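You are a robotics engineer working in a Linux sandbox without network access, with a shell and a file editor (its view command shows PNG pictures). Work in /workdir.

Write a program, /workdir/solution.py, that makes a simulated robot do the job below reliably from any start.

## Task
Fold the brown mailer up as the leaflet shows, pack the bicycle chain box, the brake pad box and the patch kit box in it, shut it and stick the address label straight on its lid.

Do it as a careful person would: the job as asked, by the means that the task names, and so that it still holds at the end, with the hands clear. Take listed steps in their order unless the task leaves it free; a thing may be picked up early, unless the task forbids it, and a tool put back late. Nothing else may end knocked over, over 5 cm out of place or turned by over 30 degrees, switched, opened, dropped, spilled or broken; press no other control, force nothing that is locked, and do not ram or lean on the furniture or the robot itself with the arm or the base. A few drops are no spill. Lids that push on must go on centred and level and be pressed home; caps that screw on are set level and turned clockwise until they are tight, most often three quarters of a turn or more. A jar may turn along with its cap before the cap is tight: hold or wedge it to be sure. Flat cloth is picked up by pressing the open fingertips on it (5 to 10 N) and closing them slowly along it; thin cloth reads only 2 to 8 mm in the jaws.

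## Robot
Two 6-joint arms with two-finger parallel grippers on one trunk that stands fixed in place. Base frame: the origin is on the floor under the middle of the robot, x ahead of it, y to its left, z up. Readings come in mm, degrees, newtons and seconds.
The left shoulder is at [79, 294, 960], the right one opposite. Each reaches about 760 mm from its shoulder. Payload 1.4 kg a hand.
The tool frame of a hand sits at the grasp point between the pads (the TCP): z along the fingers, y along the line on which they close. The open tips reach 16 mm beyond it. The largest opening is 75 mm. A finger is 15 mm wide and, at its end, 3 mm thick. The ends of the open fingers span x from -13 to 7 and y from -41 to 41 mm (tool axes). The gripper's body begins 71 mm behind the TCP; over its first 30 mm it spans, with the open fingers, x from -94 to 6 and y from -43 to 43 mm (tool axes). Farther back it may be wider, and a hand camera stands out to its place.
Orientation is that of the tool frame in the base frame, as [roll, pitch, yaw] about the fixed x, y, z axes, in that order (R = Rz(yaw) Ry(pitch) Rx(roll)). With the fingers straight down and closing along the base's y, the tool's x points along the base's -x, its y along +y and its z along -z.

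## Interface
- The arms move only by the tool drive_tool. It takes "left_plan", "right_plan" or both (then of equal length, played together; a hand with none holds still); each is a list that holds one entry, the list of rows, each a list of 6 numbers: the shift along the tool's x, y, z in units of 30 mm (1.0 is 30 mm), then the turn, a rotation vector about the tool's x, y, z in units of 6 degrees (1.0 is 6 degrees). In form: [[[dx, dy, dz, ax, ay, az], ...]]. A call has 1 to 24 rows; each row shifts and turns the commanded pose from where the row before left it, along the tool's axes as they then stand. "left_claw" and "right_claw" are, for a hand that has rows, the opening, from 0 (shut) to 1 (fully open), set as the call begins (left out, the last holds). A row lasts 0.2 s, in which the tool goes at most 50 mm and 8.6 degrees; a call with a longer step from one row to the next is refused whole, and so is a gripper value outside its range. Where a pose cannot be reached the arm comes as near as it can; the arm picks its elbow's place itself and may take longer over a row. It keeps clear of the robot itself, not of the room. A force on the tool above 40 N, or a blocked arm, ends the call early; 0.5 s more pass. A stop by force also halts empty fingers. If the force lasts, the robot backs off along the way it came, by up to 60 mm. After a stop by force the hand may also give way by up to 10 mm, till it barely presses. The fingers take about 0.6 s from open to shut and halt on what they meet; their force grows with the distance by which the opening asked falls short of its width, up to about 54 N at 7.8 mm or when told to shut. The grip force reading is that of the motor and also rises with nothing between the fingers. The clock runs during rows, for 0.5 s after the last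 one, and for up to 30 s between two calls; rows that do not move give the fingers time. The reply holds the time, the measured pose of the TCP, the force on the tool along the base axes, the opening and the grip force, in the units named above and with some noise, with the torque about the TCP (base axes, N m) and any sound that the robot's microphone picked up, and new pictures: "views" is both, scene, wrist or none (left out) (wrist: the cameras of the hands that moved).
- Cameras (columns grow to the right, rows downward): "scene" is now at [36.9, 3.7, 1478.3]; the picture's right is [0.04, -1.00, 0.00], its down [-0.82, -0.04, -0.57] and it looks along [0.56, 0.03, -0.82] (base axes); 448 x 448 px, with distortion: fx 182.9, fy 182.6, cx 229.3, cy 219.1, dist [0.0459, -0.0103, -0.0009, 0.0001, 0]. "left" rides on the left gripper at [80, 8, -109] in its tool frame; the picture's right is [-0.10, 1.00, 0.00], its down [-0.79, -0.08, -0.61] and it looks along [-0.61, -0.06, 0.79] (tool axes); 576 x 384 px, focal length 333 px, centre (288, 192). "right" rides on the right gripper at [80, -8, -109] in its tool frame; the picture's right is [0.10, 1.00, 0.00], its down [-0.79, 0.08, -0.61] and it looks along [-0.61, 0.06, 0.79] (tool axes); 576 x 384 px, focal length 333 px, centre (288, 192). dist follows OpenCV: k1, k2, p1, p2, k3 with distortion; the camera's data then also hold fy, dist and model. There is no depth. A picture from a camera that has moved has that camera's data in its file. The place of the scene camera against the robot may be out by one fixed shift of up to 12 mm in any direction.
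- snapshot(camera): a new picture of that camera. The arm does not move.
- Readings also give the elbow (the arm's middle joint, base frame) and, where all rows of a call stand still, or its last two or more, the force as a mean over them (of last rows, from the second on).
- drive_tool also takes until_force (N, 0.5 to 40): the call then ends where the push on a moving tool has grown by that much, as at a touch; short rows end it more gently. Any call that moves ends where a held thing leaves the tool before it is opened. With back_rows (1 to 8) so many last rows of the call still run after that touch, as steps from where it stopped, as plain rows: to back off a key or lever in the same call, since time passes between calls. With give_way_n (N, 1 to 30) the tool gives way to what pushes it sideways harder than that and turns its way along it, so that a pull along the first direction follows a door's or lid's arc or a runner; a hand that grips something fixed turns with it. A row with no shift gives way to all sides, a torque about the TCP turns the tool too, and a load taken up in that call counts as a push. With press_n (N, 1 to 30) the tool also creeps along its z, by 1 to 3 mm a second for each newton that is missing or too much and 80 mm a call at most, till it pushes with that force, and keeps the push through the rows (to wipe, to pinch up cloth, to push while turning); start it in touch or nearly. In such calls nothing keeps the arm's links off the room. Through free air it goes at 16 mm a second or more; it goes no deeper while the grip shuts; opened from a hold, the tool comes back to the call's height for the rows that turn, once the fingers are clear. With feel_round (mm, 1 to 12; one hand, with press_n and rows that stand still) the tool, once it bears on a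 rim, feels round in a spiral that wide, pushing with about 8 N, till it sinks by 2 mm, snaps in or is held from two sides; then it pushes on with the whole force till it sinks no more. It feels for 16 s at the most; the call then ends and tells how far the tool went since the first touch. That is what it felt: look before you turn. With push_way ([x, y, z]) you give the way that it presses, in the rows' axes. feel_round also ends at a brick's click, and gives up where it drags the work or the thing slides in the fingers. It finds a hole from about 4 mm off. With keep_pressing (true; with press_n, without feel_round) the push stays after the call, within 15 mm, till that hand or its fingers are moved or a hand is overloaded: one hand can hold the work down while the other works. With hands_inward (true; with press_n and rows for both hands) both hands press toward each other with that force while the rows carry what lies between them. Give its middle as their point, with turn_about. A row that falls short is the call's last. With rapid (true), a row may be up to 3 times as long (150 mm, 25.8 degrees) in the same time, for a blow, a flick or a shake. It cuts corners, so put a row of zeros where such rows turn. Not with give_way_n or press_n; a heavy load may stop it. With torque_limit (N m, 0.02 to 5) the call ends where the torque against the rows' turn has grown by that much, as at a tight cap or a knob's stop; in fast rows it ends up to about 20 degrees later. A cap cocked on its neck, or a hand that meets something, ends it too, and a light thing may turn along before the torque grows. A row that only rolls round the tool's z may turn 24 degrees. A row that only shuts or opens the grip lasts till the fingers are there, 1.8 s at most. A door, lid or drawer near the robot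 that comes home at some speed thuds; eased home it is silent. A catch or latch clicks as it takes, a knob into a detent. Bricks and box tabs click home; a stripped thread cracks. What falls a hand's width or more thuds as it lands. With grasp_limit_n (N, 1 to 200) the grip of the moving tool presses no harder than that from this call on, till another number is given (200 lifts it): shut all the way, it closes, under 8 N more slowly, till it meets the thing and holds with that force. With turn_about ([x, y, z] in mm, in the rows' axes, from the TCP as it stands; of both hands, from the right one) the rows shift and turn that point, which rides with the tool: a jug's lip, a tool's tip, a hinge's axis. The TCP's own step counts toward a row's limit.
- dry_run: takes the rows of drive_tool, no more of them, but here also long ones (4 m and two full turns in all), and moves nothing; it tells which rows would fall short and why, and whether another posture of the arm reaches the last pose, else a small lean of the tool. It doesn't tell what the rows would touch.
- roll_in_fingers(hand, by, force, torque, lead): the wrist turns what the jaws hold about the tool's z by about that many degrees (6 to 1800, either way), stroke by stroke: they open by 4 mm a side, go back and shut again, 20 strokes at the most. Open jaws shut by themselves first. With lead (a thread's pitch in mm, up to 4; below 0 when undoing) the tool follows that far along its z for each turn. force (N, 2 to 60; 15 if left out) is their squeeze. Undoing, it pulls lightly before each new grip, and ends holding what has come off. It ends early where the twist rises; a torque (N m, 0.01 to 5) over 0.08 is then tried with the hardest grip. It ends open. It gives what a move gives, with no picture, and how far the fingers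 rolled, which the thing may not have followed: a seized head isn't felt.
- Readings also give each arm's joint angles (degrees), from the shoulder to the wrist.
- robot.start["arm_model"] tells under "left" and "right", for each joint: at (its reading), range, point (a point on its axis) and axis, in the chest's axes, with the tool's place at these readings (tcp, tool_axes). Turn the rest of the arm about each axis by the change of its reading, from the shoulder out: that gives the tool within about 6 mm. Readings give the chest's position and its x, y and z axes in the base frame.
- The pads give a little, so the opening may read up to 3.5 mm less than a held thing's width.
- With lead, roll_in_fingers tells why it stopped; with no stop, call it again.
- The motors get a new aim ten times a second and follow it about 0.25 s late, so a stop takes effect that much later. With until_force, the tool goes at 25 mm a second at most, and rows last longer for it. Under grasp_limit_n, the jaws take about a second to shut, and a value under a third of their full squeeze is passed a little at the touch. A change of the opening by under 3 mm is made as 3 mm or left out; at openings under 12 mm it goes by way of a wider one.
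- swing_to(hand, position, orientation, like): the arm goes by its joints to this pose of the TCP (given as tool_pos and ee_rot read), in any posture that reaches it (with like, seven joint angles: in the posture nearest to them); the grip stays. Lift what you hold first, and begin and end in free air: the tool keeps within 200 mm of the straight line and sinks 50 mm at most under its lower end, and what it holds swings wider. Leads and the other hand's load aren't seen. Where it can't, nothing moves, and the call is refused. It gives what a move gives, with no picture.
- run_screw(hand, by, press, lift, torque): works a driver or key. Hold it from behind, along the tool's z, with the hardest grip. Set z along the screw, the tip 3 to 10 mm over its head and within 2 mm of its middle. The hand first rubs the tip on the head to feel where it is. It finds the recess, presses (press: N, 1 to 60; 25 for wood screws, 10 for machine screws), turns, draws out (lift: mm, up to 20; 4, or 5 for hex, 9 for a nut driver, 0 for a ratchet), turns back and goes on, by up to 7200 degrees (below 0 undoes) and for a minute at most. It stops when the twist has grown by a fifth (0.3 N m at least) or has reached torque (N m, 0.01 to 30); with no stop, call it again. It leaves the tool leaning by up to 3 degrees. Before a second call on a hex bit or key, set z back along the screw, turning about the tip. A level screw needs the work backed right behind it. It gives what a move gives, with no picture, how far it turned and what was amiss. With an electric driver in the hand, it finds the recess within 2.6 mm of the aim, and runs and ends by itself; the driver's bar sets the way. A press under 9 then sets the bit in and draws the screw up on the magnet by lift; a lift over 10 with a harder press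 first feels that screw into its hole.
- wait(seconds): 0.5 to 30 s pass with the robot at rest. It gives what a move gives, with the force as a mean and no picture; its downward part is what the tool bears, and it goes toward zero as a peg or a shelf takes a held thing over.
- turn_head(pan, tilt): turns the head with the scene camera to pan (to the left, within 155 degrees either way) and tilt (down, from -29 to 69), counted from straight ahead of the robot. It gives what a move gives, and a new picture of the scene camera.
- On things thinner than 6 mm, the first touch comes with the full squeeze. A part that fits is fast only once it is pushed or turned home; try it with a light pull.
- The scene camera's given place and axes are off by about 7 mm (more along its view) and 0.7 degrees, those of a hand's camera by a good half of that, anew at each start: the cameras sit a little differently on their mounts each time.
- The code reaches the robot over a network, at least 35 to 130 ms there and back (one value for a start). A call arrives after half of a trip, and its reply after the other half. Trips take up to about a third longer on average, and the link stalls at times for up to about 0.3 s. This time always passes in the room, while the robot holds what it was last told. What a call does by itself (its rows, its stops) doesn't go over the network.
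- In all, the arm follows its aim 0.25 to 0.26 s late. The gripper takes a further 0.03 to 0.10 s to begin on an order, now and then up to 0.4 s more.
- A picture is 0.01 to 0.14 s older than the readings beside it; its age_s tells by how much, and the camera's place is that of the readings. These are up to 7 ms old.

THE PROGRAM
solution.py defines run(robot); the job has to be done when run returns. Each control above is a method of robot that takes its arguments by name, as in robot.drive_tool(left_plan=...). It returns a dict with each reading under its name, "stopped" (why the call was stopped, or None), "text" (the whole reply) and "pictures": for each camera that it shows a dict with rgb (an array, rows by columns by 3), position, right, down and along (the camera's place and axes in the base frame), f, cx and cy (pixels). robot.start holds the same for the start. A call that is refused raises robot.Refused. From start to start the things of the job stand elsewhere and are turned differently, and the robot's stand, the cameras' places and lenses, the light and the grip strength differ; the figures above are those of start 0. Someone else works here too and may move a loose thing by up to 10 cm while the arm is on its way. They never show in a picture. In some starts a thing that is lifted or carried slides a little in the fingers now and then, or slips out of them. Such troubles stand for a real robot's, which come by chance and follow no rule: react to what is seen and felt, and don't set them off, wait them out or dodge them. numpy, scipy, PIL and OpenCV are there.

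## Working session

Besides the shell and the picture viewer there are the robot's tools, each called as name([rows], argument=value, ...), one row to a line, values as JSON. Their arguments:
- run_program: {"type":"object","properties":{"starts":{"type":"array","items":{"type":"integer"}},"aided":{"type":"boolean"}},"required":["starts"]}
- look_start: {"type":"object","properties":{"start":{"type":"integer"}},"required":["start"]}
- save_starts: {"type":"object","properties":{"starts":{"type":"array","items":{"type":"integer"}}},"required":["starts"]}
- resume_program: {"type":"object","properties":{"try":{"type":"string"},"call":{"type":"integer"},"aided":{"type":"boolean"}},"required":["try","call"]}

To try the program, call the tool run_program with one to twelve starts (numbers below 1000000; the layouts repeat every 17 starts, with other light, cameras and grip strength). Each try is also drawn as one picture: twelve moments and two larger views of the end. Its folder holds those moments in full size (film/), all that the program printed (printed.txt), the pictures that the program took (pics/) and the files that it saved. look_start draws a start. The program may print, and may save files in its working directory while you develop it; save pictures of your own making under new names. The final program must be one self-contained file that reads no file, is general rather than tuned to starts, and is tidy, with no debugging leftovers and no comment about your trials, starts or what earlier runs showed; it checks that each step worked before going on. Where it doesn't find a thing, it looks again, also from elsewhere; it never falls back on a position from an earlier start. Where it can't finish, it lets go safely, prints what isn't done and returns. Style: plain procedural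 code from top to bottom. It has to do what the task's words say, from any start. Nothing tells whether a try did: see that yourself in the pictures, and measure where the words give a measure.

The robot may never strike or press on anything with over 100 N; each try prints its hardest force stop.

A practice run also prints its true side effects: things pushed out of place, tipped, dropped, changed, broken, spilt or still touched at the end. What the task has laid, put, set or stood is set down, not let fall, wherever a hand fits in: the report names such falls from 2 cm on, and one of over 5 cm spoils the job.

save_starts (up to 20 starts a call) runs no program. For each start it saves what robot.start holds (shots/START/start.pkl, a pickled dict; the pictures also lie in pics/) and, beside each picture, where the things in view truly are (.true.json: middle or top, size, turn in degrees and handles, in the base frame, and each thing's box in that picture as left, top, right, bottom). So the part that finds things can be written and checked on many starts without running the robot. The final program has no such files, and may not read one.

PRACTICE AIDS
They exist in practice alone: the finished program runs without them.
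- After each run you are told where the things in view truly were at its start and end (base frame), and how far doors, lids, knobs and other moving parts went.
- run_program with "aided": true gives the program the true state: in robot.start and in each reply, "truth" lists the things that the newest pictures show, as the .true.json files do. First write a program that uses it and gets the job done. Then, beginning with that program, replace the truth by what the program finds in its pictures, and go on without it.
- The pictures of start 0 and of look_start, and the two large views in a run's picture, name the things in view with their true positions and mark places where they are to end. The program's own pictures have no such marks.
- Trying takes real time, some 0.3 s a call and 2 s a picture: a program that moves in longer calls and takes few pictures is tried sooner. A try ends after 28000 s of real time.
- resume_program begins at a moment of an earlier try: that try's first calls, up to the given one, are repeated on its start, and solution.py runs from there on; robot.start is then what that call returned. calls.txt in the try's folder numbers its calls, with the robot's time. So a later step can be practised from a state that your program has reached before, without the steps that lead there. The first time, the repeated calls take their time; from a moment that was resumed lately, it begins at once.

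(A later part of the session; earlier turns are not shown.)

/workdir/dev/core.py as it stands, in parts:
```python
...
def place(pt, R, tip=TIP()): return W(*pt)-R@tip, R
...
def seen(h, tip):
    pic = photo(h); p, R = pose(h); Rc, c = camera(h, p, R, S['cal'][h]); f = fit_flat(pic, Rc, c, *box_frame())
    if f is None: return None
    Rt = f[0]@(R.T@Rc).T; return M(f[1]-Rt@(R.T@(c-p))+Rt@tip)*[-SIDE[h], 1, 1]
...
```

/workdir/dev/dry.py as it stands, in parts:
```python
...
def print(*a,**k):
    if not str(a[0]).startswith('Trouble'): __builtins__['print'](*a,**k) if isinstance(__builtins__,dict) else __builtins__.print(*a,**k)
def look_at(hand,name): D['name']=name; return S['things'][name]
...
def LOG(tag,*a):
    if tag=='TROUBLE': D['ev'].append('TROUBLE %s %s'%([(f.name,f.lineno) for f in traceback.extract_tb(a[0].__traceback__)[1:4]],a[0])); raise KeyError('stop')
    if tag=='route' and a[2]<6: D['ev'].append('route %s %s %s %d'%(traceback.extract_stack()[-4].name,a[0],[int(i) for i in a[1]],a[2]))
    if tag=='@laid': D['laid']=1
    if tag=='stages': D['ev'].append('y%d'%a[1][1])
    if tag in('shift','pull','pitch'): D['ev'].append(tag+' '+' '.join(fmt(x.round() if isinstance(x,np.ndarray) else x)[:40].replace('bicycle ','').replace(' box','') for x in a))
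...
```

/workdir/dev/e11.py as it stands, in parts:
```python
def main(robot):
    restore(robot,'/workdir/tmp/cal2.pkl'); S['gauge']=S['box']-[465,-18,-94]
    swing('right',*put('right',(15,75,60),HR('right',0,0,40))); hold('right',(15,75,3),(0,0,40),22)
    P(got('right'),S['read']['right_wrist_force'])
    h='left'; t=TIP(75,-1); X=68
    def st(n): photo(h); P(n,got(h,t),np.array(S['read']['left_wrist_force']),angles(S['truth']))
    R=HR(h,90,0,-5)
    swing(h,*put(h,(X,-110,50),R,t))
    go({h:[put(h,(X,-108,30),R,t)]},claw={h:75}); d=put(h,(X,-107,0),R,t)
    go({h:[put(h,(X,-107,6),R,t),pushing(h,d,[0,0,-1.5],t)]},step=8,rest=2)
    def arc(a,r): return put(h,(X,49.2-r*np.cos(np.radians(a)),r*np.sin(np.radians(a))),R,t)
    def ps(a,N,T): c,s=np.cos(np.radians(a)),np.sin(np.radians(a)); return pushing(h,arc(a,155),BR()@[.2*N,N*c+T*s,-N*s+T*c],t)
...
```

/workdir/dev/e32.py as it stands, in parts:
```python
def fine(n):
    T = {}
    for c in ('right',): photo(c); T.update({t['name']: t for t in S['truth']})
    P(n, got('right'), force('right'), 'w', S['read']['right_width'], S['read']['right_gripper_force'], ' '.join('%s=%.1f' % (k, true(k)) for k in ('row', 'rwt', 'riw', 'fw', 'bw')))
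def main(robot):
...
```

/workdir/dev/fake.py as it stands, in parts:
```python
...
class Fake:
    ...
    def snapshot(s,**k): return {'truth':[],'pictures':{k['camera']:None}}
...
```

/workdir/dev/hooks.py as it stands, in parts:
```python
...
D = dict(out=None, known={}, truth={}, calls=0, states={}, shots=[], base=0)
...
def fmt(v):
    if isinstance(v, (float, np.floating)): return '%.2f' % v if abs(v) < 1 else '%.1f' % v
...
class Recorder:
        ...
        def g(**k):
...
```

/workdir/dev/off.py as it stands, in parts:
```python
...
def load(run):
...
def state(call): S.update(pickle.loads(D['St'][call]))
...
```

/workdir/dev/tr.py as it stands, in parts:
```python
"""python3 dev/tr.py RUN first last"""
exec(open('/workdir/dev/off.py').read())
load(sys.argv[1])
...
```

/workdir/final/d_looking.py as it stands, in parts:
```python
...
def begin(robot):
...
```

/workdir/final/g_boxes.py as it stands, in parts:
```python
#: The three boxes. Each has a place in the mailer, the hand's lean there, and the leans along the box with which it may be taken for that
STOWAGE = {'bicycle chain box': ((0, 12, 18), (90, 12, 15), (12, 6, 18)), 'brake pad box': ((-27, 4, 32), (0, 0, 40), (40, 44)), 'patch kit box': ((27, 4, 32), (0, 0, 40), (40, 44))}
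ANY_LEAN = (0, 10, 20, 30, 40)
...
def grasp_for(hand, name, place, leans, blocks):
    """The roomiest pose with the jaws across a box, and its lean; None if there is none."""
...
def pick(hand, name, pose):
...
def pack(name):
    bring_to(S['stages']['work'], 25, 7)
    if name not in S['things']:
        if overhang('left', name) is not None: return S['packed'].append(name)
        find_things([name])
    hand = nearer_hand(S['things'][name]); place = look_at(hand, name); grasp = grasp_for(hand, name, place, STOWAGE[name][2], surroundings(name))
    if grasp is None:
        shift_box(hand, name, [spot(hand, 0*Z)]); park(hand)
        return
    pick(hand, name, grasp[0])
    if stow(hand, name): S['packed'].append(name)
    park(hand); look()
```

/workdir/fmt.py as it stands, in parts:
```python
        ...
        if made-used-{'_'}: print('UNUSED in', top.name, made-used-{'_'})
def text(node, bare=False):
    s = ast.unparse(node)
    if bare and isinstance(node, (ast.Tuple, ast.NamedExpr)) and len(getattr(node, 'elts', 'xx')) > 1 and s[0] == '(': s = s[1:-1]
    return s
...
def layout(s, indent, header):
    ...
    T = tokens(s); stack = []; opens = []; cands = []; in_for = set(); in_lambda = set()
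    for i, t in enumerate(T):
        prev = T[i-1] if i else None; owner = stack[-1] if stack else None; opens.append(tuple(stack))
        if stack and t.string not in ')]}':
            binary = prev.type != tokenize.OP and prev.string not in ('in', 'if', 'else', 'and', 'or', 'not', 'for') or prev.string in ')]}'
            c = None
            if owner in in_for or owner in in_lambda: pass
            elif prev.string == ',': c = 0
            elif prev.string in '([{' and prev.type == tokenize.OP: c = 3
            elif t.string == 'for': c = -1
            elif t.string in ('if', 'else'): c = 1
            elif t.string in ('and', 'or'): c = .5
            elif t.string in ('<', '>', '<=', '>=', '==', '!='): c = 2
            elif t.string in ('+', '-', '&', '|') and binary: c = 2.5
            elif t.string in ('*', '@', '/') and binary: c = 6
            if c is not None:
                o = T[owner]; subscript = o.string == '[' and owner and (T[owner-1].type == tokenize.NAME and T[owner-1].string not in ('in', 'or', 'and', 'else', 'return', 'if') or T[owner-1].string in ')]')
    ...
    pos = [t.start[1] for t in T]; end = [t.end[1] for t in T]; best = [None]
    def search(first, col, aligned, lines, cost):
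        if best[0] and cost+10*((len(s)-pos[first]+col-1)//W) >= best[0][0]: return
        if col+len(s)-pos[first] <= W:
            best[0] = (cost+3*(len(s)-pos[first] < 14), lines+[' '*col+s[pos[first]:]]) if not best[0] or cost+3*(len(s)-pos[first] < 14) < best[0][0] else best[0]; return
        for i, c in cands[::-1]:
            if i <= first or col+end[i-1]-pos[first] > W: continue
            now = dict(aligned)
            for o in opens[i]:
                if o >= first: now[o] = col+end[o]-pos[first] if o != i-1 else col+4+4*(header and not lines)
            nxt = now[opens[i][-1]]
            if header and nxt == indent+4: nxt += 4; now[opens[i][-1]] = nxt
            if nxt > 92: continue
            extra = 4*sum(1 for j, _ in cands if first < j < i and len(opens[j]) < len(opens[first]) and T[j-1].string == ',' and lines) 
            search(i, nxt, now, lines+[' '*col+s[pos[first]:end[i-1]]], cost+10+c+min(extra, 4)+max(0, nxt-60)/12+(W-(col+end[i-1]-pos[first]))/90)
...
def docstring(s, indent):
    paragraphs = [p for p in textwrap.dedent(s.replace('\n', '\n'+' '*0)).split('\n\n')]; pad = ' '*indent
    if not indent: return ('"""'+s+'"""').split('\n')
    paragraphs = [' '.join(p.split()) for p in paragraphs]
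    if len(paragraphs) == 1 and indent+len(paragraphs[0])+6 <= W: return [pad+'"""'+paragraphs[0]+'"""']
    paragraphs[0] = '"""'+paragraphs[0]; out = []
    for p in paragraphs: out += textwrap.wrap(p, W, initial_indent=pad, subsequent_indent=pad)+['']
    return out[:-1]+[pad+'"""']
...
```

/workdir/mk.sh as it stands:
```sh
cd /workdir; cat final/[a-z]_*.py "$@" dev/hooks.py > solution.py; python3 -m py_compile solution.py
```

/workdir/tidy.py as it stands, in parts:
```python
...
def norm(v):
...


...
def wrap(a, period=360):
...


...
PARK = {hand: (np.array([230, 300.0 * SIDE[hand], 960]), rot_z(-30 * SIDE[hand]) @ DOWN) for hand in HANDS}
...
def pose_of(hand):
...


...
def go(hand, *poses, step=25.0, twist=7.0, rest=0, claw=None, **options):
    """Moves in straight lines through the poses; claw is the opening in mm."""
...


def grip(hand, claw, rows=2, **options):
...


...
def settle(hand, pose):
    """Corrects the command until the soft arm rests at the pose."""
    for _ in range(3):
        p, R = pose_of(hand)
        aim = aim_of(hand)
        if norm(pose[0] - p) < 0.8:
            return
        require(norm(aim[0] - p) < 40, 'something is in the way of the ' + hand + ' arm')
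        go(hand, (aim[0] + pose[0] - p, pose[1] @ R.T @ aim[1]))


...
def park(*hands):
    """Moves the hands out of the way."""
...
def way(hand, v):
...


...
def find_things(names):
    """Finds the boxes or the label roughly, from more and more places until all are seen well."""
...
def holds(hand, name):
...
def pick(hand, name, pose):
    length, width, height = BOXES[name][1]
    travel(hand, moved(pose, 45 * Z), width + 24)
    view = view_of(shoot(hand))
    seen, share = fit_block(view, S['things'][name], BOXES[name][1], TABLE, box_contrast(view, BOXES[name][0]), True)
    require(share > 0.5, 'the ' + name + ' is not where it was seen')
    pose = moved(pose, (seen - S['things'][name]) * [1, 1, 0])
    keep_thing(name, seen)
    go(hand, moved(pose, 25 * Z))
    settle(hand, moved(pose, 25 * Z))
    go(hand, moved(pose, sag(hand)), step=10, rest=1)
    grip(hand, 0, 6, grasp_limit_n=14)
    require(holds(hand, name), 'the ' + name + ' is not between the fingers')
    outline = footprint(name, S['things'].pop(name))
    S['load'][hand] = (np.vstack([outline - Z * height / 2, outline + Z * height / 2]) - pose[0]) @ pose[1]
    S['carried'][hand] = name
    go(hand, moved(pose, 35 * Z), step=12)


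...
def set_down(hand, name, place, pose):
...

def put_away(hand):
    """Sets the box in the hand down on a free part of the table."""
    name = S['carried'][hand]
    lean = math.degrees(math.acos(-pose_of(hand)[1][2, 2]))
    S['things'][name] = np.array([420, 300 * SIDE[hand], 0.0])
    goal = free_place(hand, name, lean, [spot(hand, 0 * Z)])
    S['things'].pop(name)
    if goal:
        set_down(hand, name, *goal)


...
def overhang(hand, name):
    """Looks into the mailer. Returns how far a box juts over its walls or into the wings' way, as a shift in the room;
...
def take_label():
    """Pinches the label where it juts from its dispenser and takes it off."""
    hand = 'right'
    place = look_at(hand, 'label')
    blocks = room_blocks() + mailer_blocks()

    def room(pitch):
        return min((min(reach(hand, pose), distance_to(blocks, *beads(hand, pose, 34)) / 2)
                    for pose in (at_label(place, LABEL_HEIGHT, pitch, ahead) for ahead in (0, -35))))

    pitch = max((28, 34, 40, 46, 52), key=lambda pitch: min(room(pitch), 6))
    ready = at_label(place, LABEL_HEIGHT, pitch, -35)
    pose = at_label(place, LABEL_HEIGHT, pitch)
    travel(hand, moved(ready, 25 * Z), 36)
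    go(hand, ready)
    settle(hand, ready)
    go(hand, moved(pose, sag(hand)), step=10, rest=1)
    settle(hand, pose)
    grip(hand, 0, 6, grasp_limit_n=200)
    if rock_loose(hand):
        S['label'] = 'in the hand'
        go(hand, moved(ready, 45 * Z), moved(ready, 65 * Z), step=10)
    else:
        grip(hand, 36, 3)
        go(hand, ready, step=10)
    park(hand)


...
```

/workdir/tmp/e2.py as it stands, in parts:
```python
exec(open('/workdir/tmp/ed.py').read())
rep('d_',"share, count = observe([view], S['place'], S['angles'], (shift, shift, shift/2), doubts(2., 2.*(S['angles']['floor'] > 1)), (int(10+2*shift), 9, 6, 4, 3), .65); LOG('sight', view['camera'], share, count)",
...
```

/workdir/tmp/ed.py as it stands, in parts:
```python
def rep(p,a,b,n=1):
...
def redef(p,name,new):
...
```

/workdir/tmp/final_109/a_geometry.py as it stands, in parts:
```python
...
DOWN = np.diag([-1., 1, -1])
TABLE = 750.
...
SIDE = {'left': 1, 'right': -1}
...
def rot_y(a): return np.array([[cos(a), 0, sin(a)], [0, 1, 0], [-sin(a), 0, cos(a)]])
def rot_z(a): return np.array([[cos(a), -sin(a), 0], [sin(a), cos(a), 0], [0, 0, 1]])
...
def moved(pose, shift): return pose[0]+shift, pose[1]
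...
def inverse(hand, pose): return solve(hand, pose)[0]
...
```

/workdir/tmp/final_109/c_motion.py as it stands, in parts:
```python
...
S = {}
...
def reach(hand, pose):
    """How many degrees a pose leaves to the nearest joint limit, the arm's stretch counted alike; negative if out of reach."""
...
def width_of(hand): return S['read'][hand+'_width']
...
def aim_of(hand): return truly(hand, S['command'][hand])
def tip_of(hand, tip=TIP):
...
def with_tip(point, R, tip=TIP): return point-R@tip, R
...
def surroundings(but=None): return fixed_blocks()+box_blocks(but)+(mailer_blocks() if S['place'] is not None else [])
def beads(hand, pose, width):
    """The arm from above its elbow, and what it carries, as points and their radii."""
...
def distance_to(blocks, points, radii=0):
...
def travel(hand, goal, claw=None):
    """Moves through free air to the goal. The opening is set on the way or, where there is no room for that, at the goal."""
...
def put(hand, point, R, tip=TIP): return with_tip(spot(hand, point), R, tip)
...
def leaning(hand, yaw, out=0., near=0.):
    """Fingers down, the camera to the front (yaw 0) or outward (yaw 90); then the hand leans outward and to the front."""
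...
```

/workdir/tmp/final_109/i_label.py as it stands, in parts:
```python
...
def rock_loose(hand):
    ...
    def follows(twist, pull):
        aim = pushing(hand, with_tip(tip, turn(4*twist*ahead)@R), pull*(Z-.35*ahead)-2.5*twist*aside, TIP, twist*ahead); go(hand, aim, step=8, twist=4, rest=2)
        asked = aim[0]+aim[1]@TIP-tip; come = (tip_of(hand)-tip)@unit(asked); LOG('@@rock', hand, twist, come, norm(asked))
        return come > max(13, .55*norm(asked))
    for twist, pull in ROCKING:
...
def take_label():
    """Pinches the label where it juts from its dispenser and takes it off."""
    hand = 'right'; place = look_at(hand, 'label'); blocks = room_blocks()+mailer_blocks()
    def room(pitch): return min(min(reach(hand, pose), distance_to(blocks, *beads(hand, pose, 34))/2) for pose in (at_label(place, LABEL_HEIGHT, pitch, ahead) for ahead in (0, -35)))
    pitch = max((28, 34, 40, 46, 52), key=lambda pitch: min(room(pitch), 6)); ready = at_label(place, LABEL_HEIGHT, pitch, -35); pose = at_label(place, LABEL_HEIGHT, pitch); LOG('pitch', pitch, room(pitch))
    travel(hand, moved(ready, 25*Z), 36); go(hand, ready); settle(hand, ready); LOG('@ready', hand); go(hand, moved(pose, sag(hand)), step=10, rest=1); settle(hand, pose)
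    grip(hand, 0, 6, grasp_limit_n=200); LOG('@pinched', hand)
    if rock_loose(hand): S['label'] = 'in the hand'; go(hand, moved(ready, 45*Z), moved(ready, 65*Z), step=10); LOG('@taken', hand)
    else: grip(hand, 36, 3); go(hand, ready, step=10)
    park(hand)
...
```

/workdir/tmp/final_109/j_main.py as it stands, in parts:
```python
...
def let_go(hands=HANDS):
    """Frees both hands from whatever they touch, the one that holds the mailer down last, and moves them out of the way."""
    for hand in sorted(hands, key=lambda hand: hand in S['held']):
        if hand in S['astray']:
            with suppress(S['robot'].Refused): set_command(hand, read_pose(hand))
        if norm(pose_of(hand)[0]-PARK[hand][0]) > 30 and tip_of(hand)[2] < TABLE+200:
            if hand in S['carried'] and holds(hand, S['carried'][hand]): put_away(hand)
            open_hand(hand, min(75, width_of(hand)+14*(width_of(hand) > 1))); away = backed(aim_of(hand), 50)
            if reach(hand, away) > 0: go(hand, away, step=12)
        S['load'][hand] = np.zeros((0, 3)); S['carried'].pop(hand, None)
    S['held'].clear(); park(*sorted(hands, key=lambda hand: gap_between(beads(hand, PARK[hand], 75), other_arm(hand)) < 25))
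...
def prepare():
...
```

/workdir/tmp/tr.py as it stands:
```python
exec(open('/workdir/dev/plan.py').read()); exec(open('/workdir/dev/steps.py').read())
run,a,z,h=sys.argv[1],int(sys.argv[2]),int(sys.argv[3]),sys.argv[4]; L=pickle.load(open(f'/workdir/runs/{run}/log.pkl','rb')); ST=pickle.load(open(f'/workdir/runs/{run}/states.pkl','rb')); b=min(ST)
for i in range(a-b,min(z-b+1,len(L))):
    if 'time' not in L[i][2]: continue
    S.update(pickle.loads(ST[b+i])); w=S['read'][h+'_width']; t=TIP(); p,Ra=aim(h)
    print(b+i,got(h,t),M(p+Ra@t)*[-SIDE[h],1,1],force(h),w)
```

```bash
cd /workdir; python3 dev/tr.py 109_start817 872 882 | cut -c1-200; python3 dev/tr.py 109_start827 586 600 | cut -c1-200; sed -n '/^ *87[4-9]\b/p' runs/109_start817/calls.txt | cut -c1-200 | head; sed -n '/^ *59[0-7]\b/p' runs/109_start827/calls.txt | cut -c1-160 | head
cat > tmp/s34.py <<'EOF'
exec(open('/workdir/dev/off.py').read())
load('109_start827'); state(589); hand='right'; name='patch kit box'; point,lean,_=STOWAGE[name]
goal=put(hand,(-SIDE[hand]*point[0],point[1]-45,105),leaning(hand,*lean)); a=aim_of(hand)
print('start',a[0],a[1].round(2).tolist(),inverse(hand,a)); print('goal',goal[0],inverse(hand,goal))
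print('room at start',distance_to(surroundings(),*beads(hand,a,37)),'things',S['things'])
state(582); place=S['things'][name]
for yaw in (place[2],place[2]+180):
    for l in (40,44):
        pose=with_tip(np.array([place[0],place[1],TABLE+9]),rot_z(yaw)@rot_y(-l)@DOWN); print(yaw,l,reach(hand,pose),reach(hand,moved(pose,50*Z)),distance_to(surroundings(name),*beads(hand,moved(pose,6*Z),62)),inverse(hand,pose))
load('109_start817')
for c in (874,875,876,877,878): state(c); print(c,tip_of('right'),width_of('right'),S['read']['right_wrist_force'],S['read']['right_gripper_force'])
EOF
python3 tmp/s34.py
```

```text
872 R [444 -21 75] aim [445 -20 78] F[0 0 0] w36 gap 486 t1388
873 R [444 15 76] aim [444 15 78] F[ 1 1 -1] w36 gap 488 t1389
874 R [443 16 77] aim [443 13 77] F[-1 -1 0] w36 gap 487 t1390
875 R [443 14 75] aim [443 12 76] F[ 0 -1 1] w36 gap 487 t1391
876 R [443 15 81] aim [443 15 81] F[-1 1 -1] w0 gap 487 t1392
877 R [443 15 80] aim [443 15 81] F[ 0 1 -1] w0 gap 487 t1393
878 R [443 15 80] aim [443 15 81] F[ 1 0 -1] w0 gap 487 t1394
879 R [437 -46 84] aim [444 -20 116] F[-1 -6 10] w0 gap 479 t1396
880  gap 429 t1398
881 L [ 69 -59 204] aim [ 68 -59 205] F[-1 1 -1] w0 gap 278 t1400
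882 L [ 69 -59 204] aim [ 68 -59 205] F[-1 1 -1] w0 gap 278 t1400
586 L [ 24 -41 179] aim [ 25 -41 178] F[-1 2 1] w0 R [360 -27 33] aim [360 -28 34] F[ 1 -1 0] w62 gap 280 t988
587 L [ 24 -41 179] aim [ 25 -41 178] F[-1 1 0] w0 R [361 -27 11] aim [361 -28 10] F[ 0 0 -1] w62 gap 287 t989
588 L [ 24 -41 179] aim [ 25 -41 178] F[-1 2 1] w0 R [360 -28 11] aim [361 -28 10] F[0 0 0] w37 gap 287 t993
589 L [ 24 -41 179] aim [ 25 -41 178] F[0 1 0] w0 R [361 -31 42] aim [361 -27 44] F[ 1 -3 2] w37 gap 277 t994
590 L [ 24 -41 179] aim [ 25 -41 178] F[-1 0 1] w0 R [ 306 -131 176] aim [164 -51 185] F[1 1 0] w37 gap 228 t1001
591 L [ 24 -40 179] aim [ 24 -41 179] F[1 1 0] w0 R [ 307 -131 176] aim [164 -51 185] F[0 0 0] w37 gap 228 t1002
592 L [ 24 -40 179] aim [ 24 -41 179] F[-1 0 0] w0 R [ 307 -131 176] aim [164 -51 185] F[1 1 0] w37 gap 228 t1003
593 L [ 25 -41 230] aim [ 24 -41 229] F[0 2 1] w0 R [ 307 -131 176] aim [164 -51 185] F[1 1 0] w37 gap 226 t1005
594 L [ 25 -41 229] aim [ 24 -41 229] F[-1 0 2] w0 R [ 307 -132 176] aim [ 307 -131 176] F[0 1 0] w37 gap 226 t1006
595 L [ 25 -41 229] aim [ 24 -41 229] F[-1 1 1] w0 R [ 307 -132 175] aim [ 307 -132 176] F[ 0 -1 -1] w37 gap 226 t1008
596 L [ 25 -41 230] aim [ 24 -41 229] F[0 1 0] w0 R [ 307 -132 175] aim [ 307 -132 176] F[1 0 0] w51 gap 225 t1010
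597 L [ 25 -41 230] aim [ 24 -41 229] F[-1 1 0] w0 R [ 307 -163 213] aim [ 307 -163 214] F[-1 -2 0] w51 gap 239 t1011
598 R [ 307 -163 213] aim [ 307 -163 214] F[ 0 -2 0] w51 gap 352 t1014
599  gap 422 t1016
600 L [ 70 -61 204] aim [ 68 -59 205] F[0 1 1] w0 gap 281 t1018
874 1390.2 s drive_tool
875 1391.0 s drive_tool
876 1391.9 s drive_tool
877 1392.8 s drive_tool
878 1394.0 s drive_tool
879 1395.5 s drive_tool
590 1001.2 s drive_tool
591 1002.1 s drive_tool
592 1003.3 s drive_tool
593 1004.9 s drive_tool
594 1005.6 s swing_to
595 1008.4 s drive_tool
596 1009.8 s drive_tool
597 1011.4 s drive_tool
start [ 337.1 -281.3  806.3] [[-0.77, -0.01, 0.64], [-0.01, 1.0, 0.01], [-0.64, 0.0, -0.77]] [  5.   -2.1 160.3 -18.1  92.8   3.3]
goal [339.6  53.5 867.3] [ 60.   30.2  96.   32.8 124.9  56.1]
room at start 11.44554764303507 things {'label': array([ 600.9, -172.9,  -55.2])}
-1.4130638561319984 40 12.953150638633701 16.7879203337595 10.50048673219419 [  5.9  10.5 162.5 -32.7  94.7   5.6]
-1.4130638561319984 44 9.158840881758408 12.610674819281314 8.25151221439944 [  6.3  12.5 166.3 -42.5  95.3   5.6]
178.586936143868 40 -58.0322052406695 -58.0322052406695 10.50048673219419 [   2.6   48.3   92.4   79.2   87.4 -176.9]
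178.586936143868 44 -58.30604277847556 -58.30604277847556 10.13739140678706 [   2.5   52.4   87.1   84.5   87.3 -177.2]
874 [ 398.5 -374.9  826.6] 36.0 [0.9, -0.7, 0.4] 0.0
875 [ 396.5 -374.7  825.4] 36.0 [0.6, -0.2, -0.7] 0.1
876 [ 397.8 -375.3  830.5] 0.2 [-0.9, -1.2, 1.3] 56.5
877 [ 397.8 -375.3  830.4] 0.2 [-1.2, 0.4, 1.2] 56.4
878 [ 397.8 -375.3  830.4] 0.2 [-0.4, 0.8, 1.0] 55.9
```

```bash
cd /workdir; grep -h " route " runs/10[5679]_start*/out.txt | awk '$NF<-8' | head -20; SC=.6 python3 tmp/v.py 109_start817 866 892
```

```text
589 route right [0 3 16 9 1] -53.4 
[867, 882, 885, 887, 890, 892]
```

View /workdir/tmp/a.png

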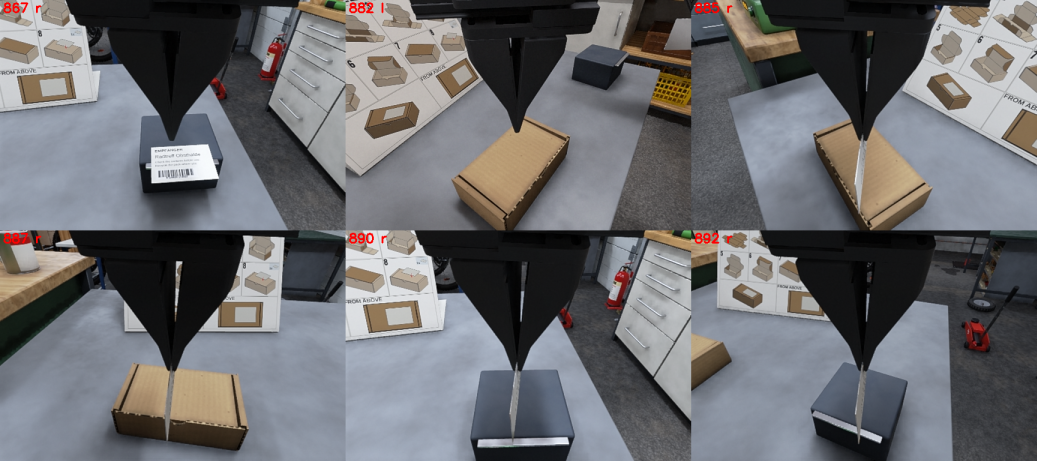

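```bash
cd /workdir; cat > tmp/e3.py <<'EOF'
exec(open('/workdir/tmp/ed.py').read())
rep('g_',"""        if overhang('left', name) is not None: return S['packed'].append(name)
        find_things([name])""","""        inside = overhang('left', name) is not None; park('left')
        if inside:
            S['packed'].append(name)
            return
        find_things([name])""")
redef('g_','put_away','')
rep('g_',"S['carried'][hand] = name\n","S['carried'][hand] = (name, seen, pose)\n")
rep('j_',"""        if norm(pose_of(hand)[0]-PARK[hand][0]) > 30 and tip_of(hand)[2] < TABLE+200:
            if hand in S['carried'] and holds(hand, S['carried'][hand]): put_away(hand)
""","""        if hand in S['carried'] and holds(hand, S['carried'][hand][0]): set_down(hand, *S['carried'][hand])
        if norm(pose_of(hand)[0]-PARK[hand][0]) > 30 and tip_of(hand)[2] < TABLE+200:
""")
rep('j_','the one that holds the mailer down last, and moves them out of the way."""','the one that holds the mailer down last, and moves them out of the way.\n\n    A box in the hand is set down where it was taken from."""')
rep('i_',"TIP, twist*ahead); go(hand, aim, step=8, twist=4, rest=2)\n","TIP, twist*ahead)\n        with suppress(RuntimeError): go(hand, aim, step=8, twist=4, rest=2)\n")
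rep('i_',"    grip(hand, 0, 6, grasp_limit_n=200); LOG('@pinched', hand)\n","""    for _ in range(3):
        with suppress(RuntimeError): grip(hand, 0, 6, grasp_limit_n=200)
        if width_of(hand) < 3: break
    LOG('@pinched', hand)
""")
rep('i_','"""Pinches the label where it juts from its dispenser and takes it off."""','"""Pinches the label where it juts from its dispenser and takes it off. A jolt as the jaws meet it does no harm."""')
EOF
python3 tmp/e3.py; grep -n "'carried'\]" final/*.py | cut -c1-60; grep -n "free_place\|put_away" final/*.py | cut -c1-80
python3 - <<'EOF'
s=open('/workdir/fmt.py').read()
s=s.replace("elif prev.string in '([{' and prev.type == tokenize.OP: c = 3","elif prev.string in '([{' and prev.type == tokenize.OP: c = 3+14*(len(stack) > 1)")
s=s.replace("    def search(first, col, aligned, lines, cost):\n","    seen = {}\n    def search(first, col, aligned, lines, cost):\n        key = (first, col, tuple(aligned.get(o) for o in opens[first]))\n        if seen.get(key, 1e9) <= cost: return\n        seen[key] = cost\n")
s=s.replace("def text(node, bare=False):\n    s = ast.unparse(node)\n","""class Unparser(ast._Unparser):
    def visit_Call(self, node):
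        if len(node.args) == 1 and not node.keywords and isinstance(node.args[0], ast.GeneratorExp):
            self.set_precedence(ast._Precedence.ATOM, node.func); self.traverse(node.func); self.traverse(node.args[0])
        else: super().visit_Call(node)
def text(node, bare=False):
    s = Unparser().visit(node)
""")
s=s.replace("    paragraphs[0] = '\"\"\"'+paragraphs[0]; out = []\n    for p in paragraphs: out += textwrap.wrap(p, W,","    paragraphs[0] = '\"\"\"'+paragraphs[0]; out = []\n    for p in paragraphs: out += textwrap.wrap(p, W-4*(len(paragraphs) == 1),")
open('/workdir/fmt.py','w').write(s)
EOF
(timeout 170 python3 dev/dry.py 1,11 | grep -o -E "^== [0-9]+ calls [0-9]+|TROUBLE.*|CRASH.*" > tmp/dry.txt &) ; time timeout 200 python3 fmt.py; sleep 5; cat tmp/dry.txt; sed -n '/^def panel_table/,/^    for hand/p;/^def take_label/,/^def watch_lid/p;/^def let_go/,/^def recover/p' tidy.py
```

```text
final/c_motion.py:48:    require('held thing' in stopped and
final/g_boxes.py:22:    outline = footprint(name, S['things'
final/g_boxes.py:25:    relax(hand); grip(hand, claw, 3); S[
final/j_main.py:39:        if hand in S['carried'] and holds
final/j_main.py:43:        S['load'][hand] = np.zeros((0, 3)
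final/g_boxes.py:39:def free_place(hand, name, lean, keep_out):
final/g_boxes.py:55:        grasp = grasp_for(hand, name, S['things'][name], lea
tidy.py 3002 lines 124951 bytes; longest 120
== 1 calls 6
TROUBLE [('clear_away', 72), ('shift_box', 57), ('pick', 23)] unhashable type: 'numpy.ndarray'
== 11 calls 6
TROUBLE [('clear_away', 72), ('shift_box', 57), ('pick', 23)] unhashable type: 'numpy.ndarray'
def panel_table():
    panels = {'floor': (None, None, None, symmetric([(88.4, -49.2), (88.4, 49.2)])),
              'front': ('floor', (0, -49.2), -X,
                        symmetric([(0.1, -93.8), (5, -95.2), (8.7, -99), (10, -104), (85, -104), (85, -49.2)])),
              'back': ('floor', (0, 49.2), X, symmetric([(85, 49.2), (85, 104)])),
              'lid': ('back', (0, 104), X, symmetric([(80, 104), (77, 107), (77, 199)])),
              'tuck': ('lid', (0, 199), X,
                       symmetric([(72.8, 199), (72.8, 226), (70.3, 236), (63.3, 244.3), (50, 248.2)]))}
    for hand in HANDS:
def take_label():
    """Pinches the label where it juts from its dispenser and takes it off. A jolt as the jaws meet it does no harm."""
    hand = 'right'
    place = look_at(hand, 'label')
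    blocks = room_blocks() + mailer_blocks()

    def room(pitch):
        return min(min(reach(hand, pose), distance_to(blocks, *beads(hand, pose, 34)) / 2)
                   for pose in (at_label(place, LABEL_HEIGHT, pitch, ahead) for ahead in (0, -35)))

    pitch = max((28, 34, 40, 46, 52), key=lambda pitch: min(room(pitch), 6))
    ready = at_label(place, LABEL_HEIGHT, pitch, -35)
    pose = at_label(place, LABEL_HEIGHT, pitch)
    travel(hand, moved(ready, 25 * Z), 36)
    go(hand, ready)
    settle(hand, ready)
    go(hand, moved(pose, sag(hand)), step=10, rest=1)
    settle(hand, pose)
    for _ in range(3):
        with suppress(RuntimeError):
            grip(hand, 0, 6, grasp_limit_n=200)
        if width_of(hand) < 3:
            break
    if rock_loose(hand):
        S['label'] = 'in the hand'
        go(hand, moved(ready, 45 * Z), moved(ready, 65 * Z), step=10)
    else:
        grip(hand, 36, 3)
        go(hand, ready, step=10)
    park(hand)


def watch_lid(yaw, height):
def let_go(hands=HANDS):
    """Frees both hands from whatever they touch, the one that holds the mailer down last, and moves them out of the
    way.

    A box in the hand is set down where it was taken from.
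    """
    for hand in sorted(hands, key=lambda hand: hand in S['held']):
        if hand in S['astray']:
            with suppress(S['robot'].Refused):
                set_command(hand, read_pose(hand))
        if hand in S['carried'] and holds(hand, S['carried'][hand][0]):
            set_down(hand, *S['carried'][hand])
        if norm(pose_of(hand)[0] - PARK[hand][0]) > 30 and tip_of(hand)[2] < TABLE + 200:
            open_hand(hand, min(75, width_of(hand) + 14 * (width_of(hand) > 1)))
            away = backed(aim_of(hand), 50)
            if reach(hand, away) > 0:
                go(hand, away, step=12)
        S['load'][hand] = np.zeros((0, 3))
        S['carried'].pop(hand, None)
    S['held'].clear()
    park(*sorted(hands, key=lambda hand: gap_between(beads(hand, PARK[hand], 75), other_arm(hand)) < 25))


def recover():
real	0m3.856s
user	0m3.738s
sys	0m0.083s
```

```bash
cd /workdir; grep -n "carried" dev/dry.py dev/hooks.py | cut -c1-260
```

```text
dev/dry.py:23:        if 'label' in S['things'] and S['place'] is not None and not {'slide','shift_box','clear_away'}&set(fn) and (d:=distance_to(fb[8:],carried(panel_poses(S['place'],S['angles']),EDGE_PANEL,EDGE_POINT)))<8: s.warn('card-feeder',d)
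dev/dry.py:30:            if w==0 and ('pick' in fn and h==s.last or h in S['carried']): w=BOXES[S['carried'].get(h,D.get('name'))][1][1]-1
```

```bash
cd /workdir; sed -i "s/BOXES\[S\['carried'\].get(h,D.get('name'))\]/BOXES[S['carried'].get(h,[D.get('name')])[0]]/" dev/dry.py
cat > dev/x2.py <<'EOF'
import os
real_grip = grip
def grip(hand, claw, rows=2, **o):
    if o.get('grasp_limit_n') == 200 and claw == 0 and traceback.extract_stack()[-2].name == 'take_label':
        o = {'grasp_limit_n': 60}; t = S['read']['time']; real_grip(hand, claw, rows, **o); LOG('pinch', S['read'][hand+'_gripper_force'], width_of(hand), S['read']['time']-t)
    else: real_grip(hand, claw, rows, **o)
def main(robot):
    begin(robot); prepare(); n = int(os.getcwd().split('start')[-1])
    if n in (827, 832):
        hand = 'right'; name = 'patch kit box'; place = look_at(hand, name); g = grasp_for(hand, name, place, ANY_LEAN, surroundings(name)); pick(hand, name, g[0]); travel(hand, moved(g[0], [0, 0, 210])); let_go(); LOG('back', S['things'][name], place); look_at(hand, name); park(hand)
    take_label(); S['robot'].snapshot(camera='right'); LOG('label at', S['label'], D['truth']['address label']['centre'])
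EOF
sh mk.sh dev/x2.py; (timeout 250 python3 dev/dry.py 1,11 | grep -o -E "^== [0-9]+ calls [0-9]+|TROUBLE.*|CRASH.*" > tmp/dry.txt &)
```

```text
(no output)
```

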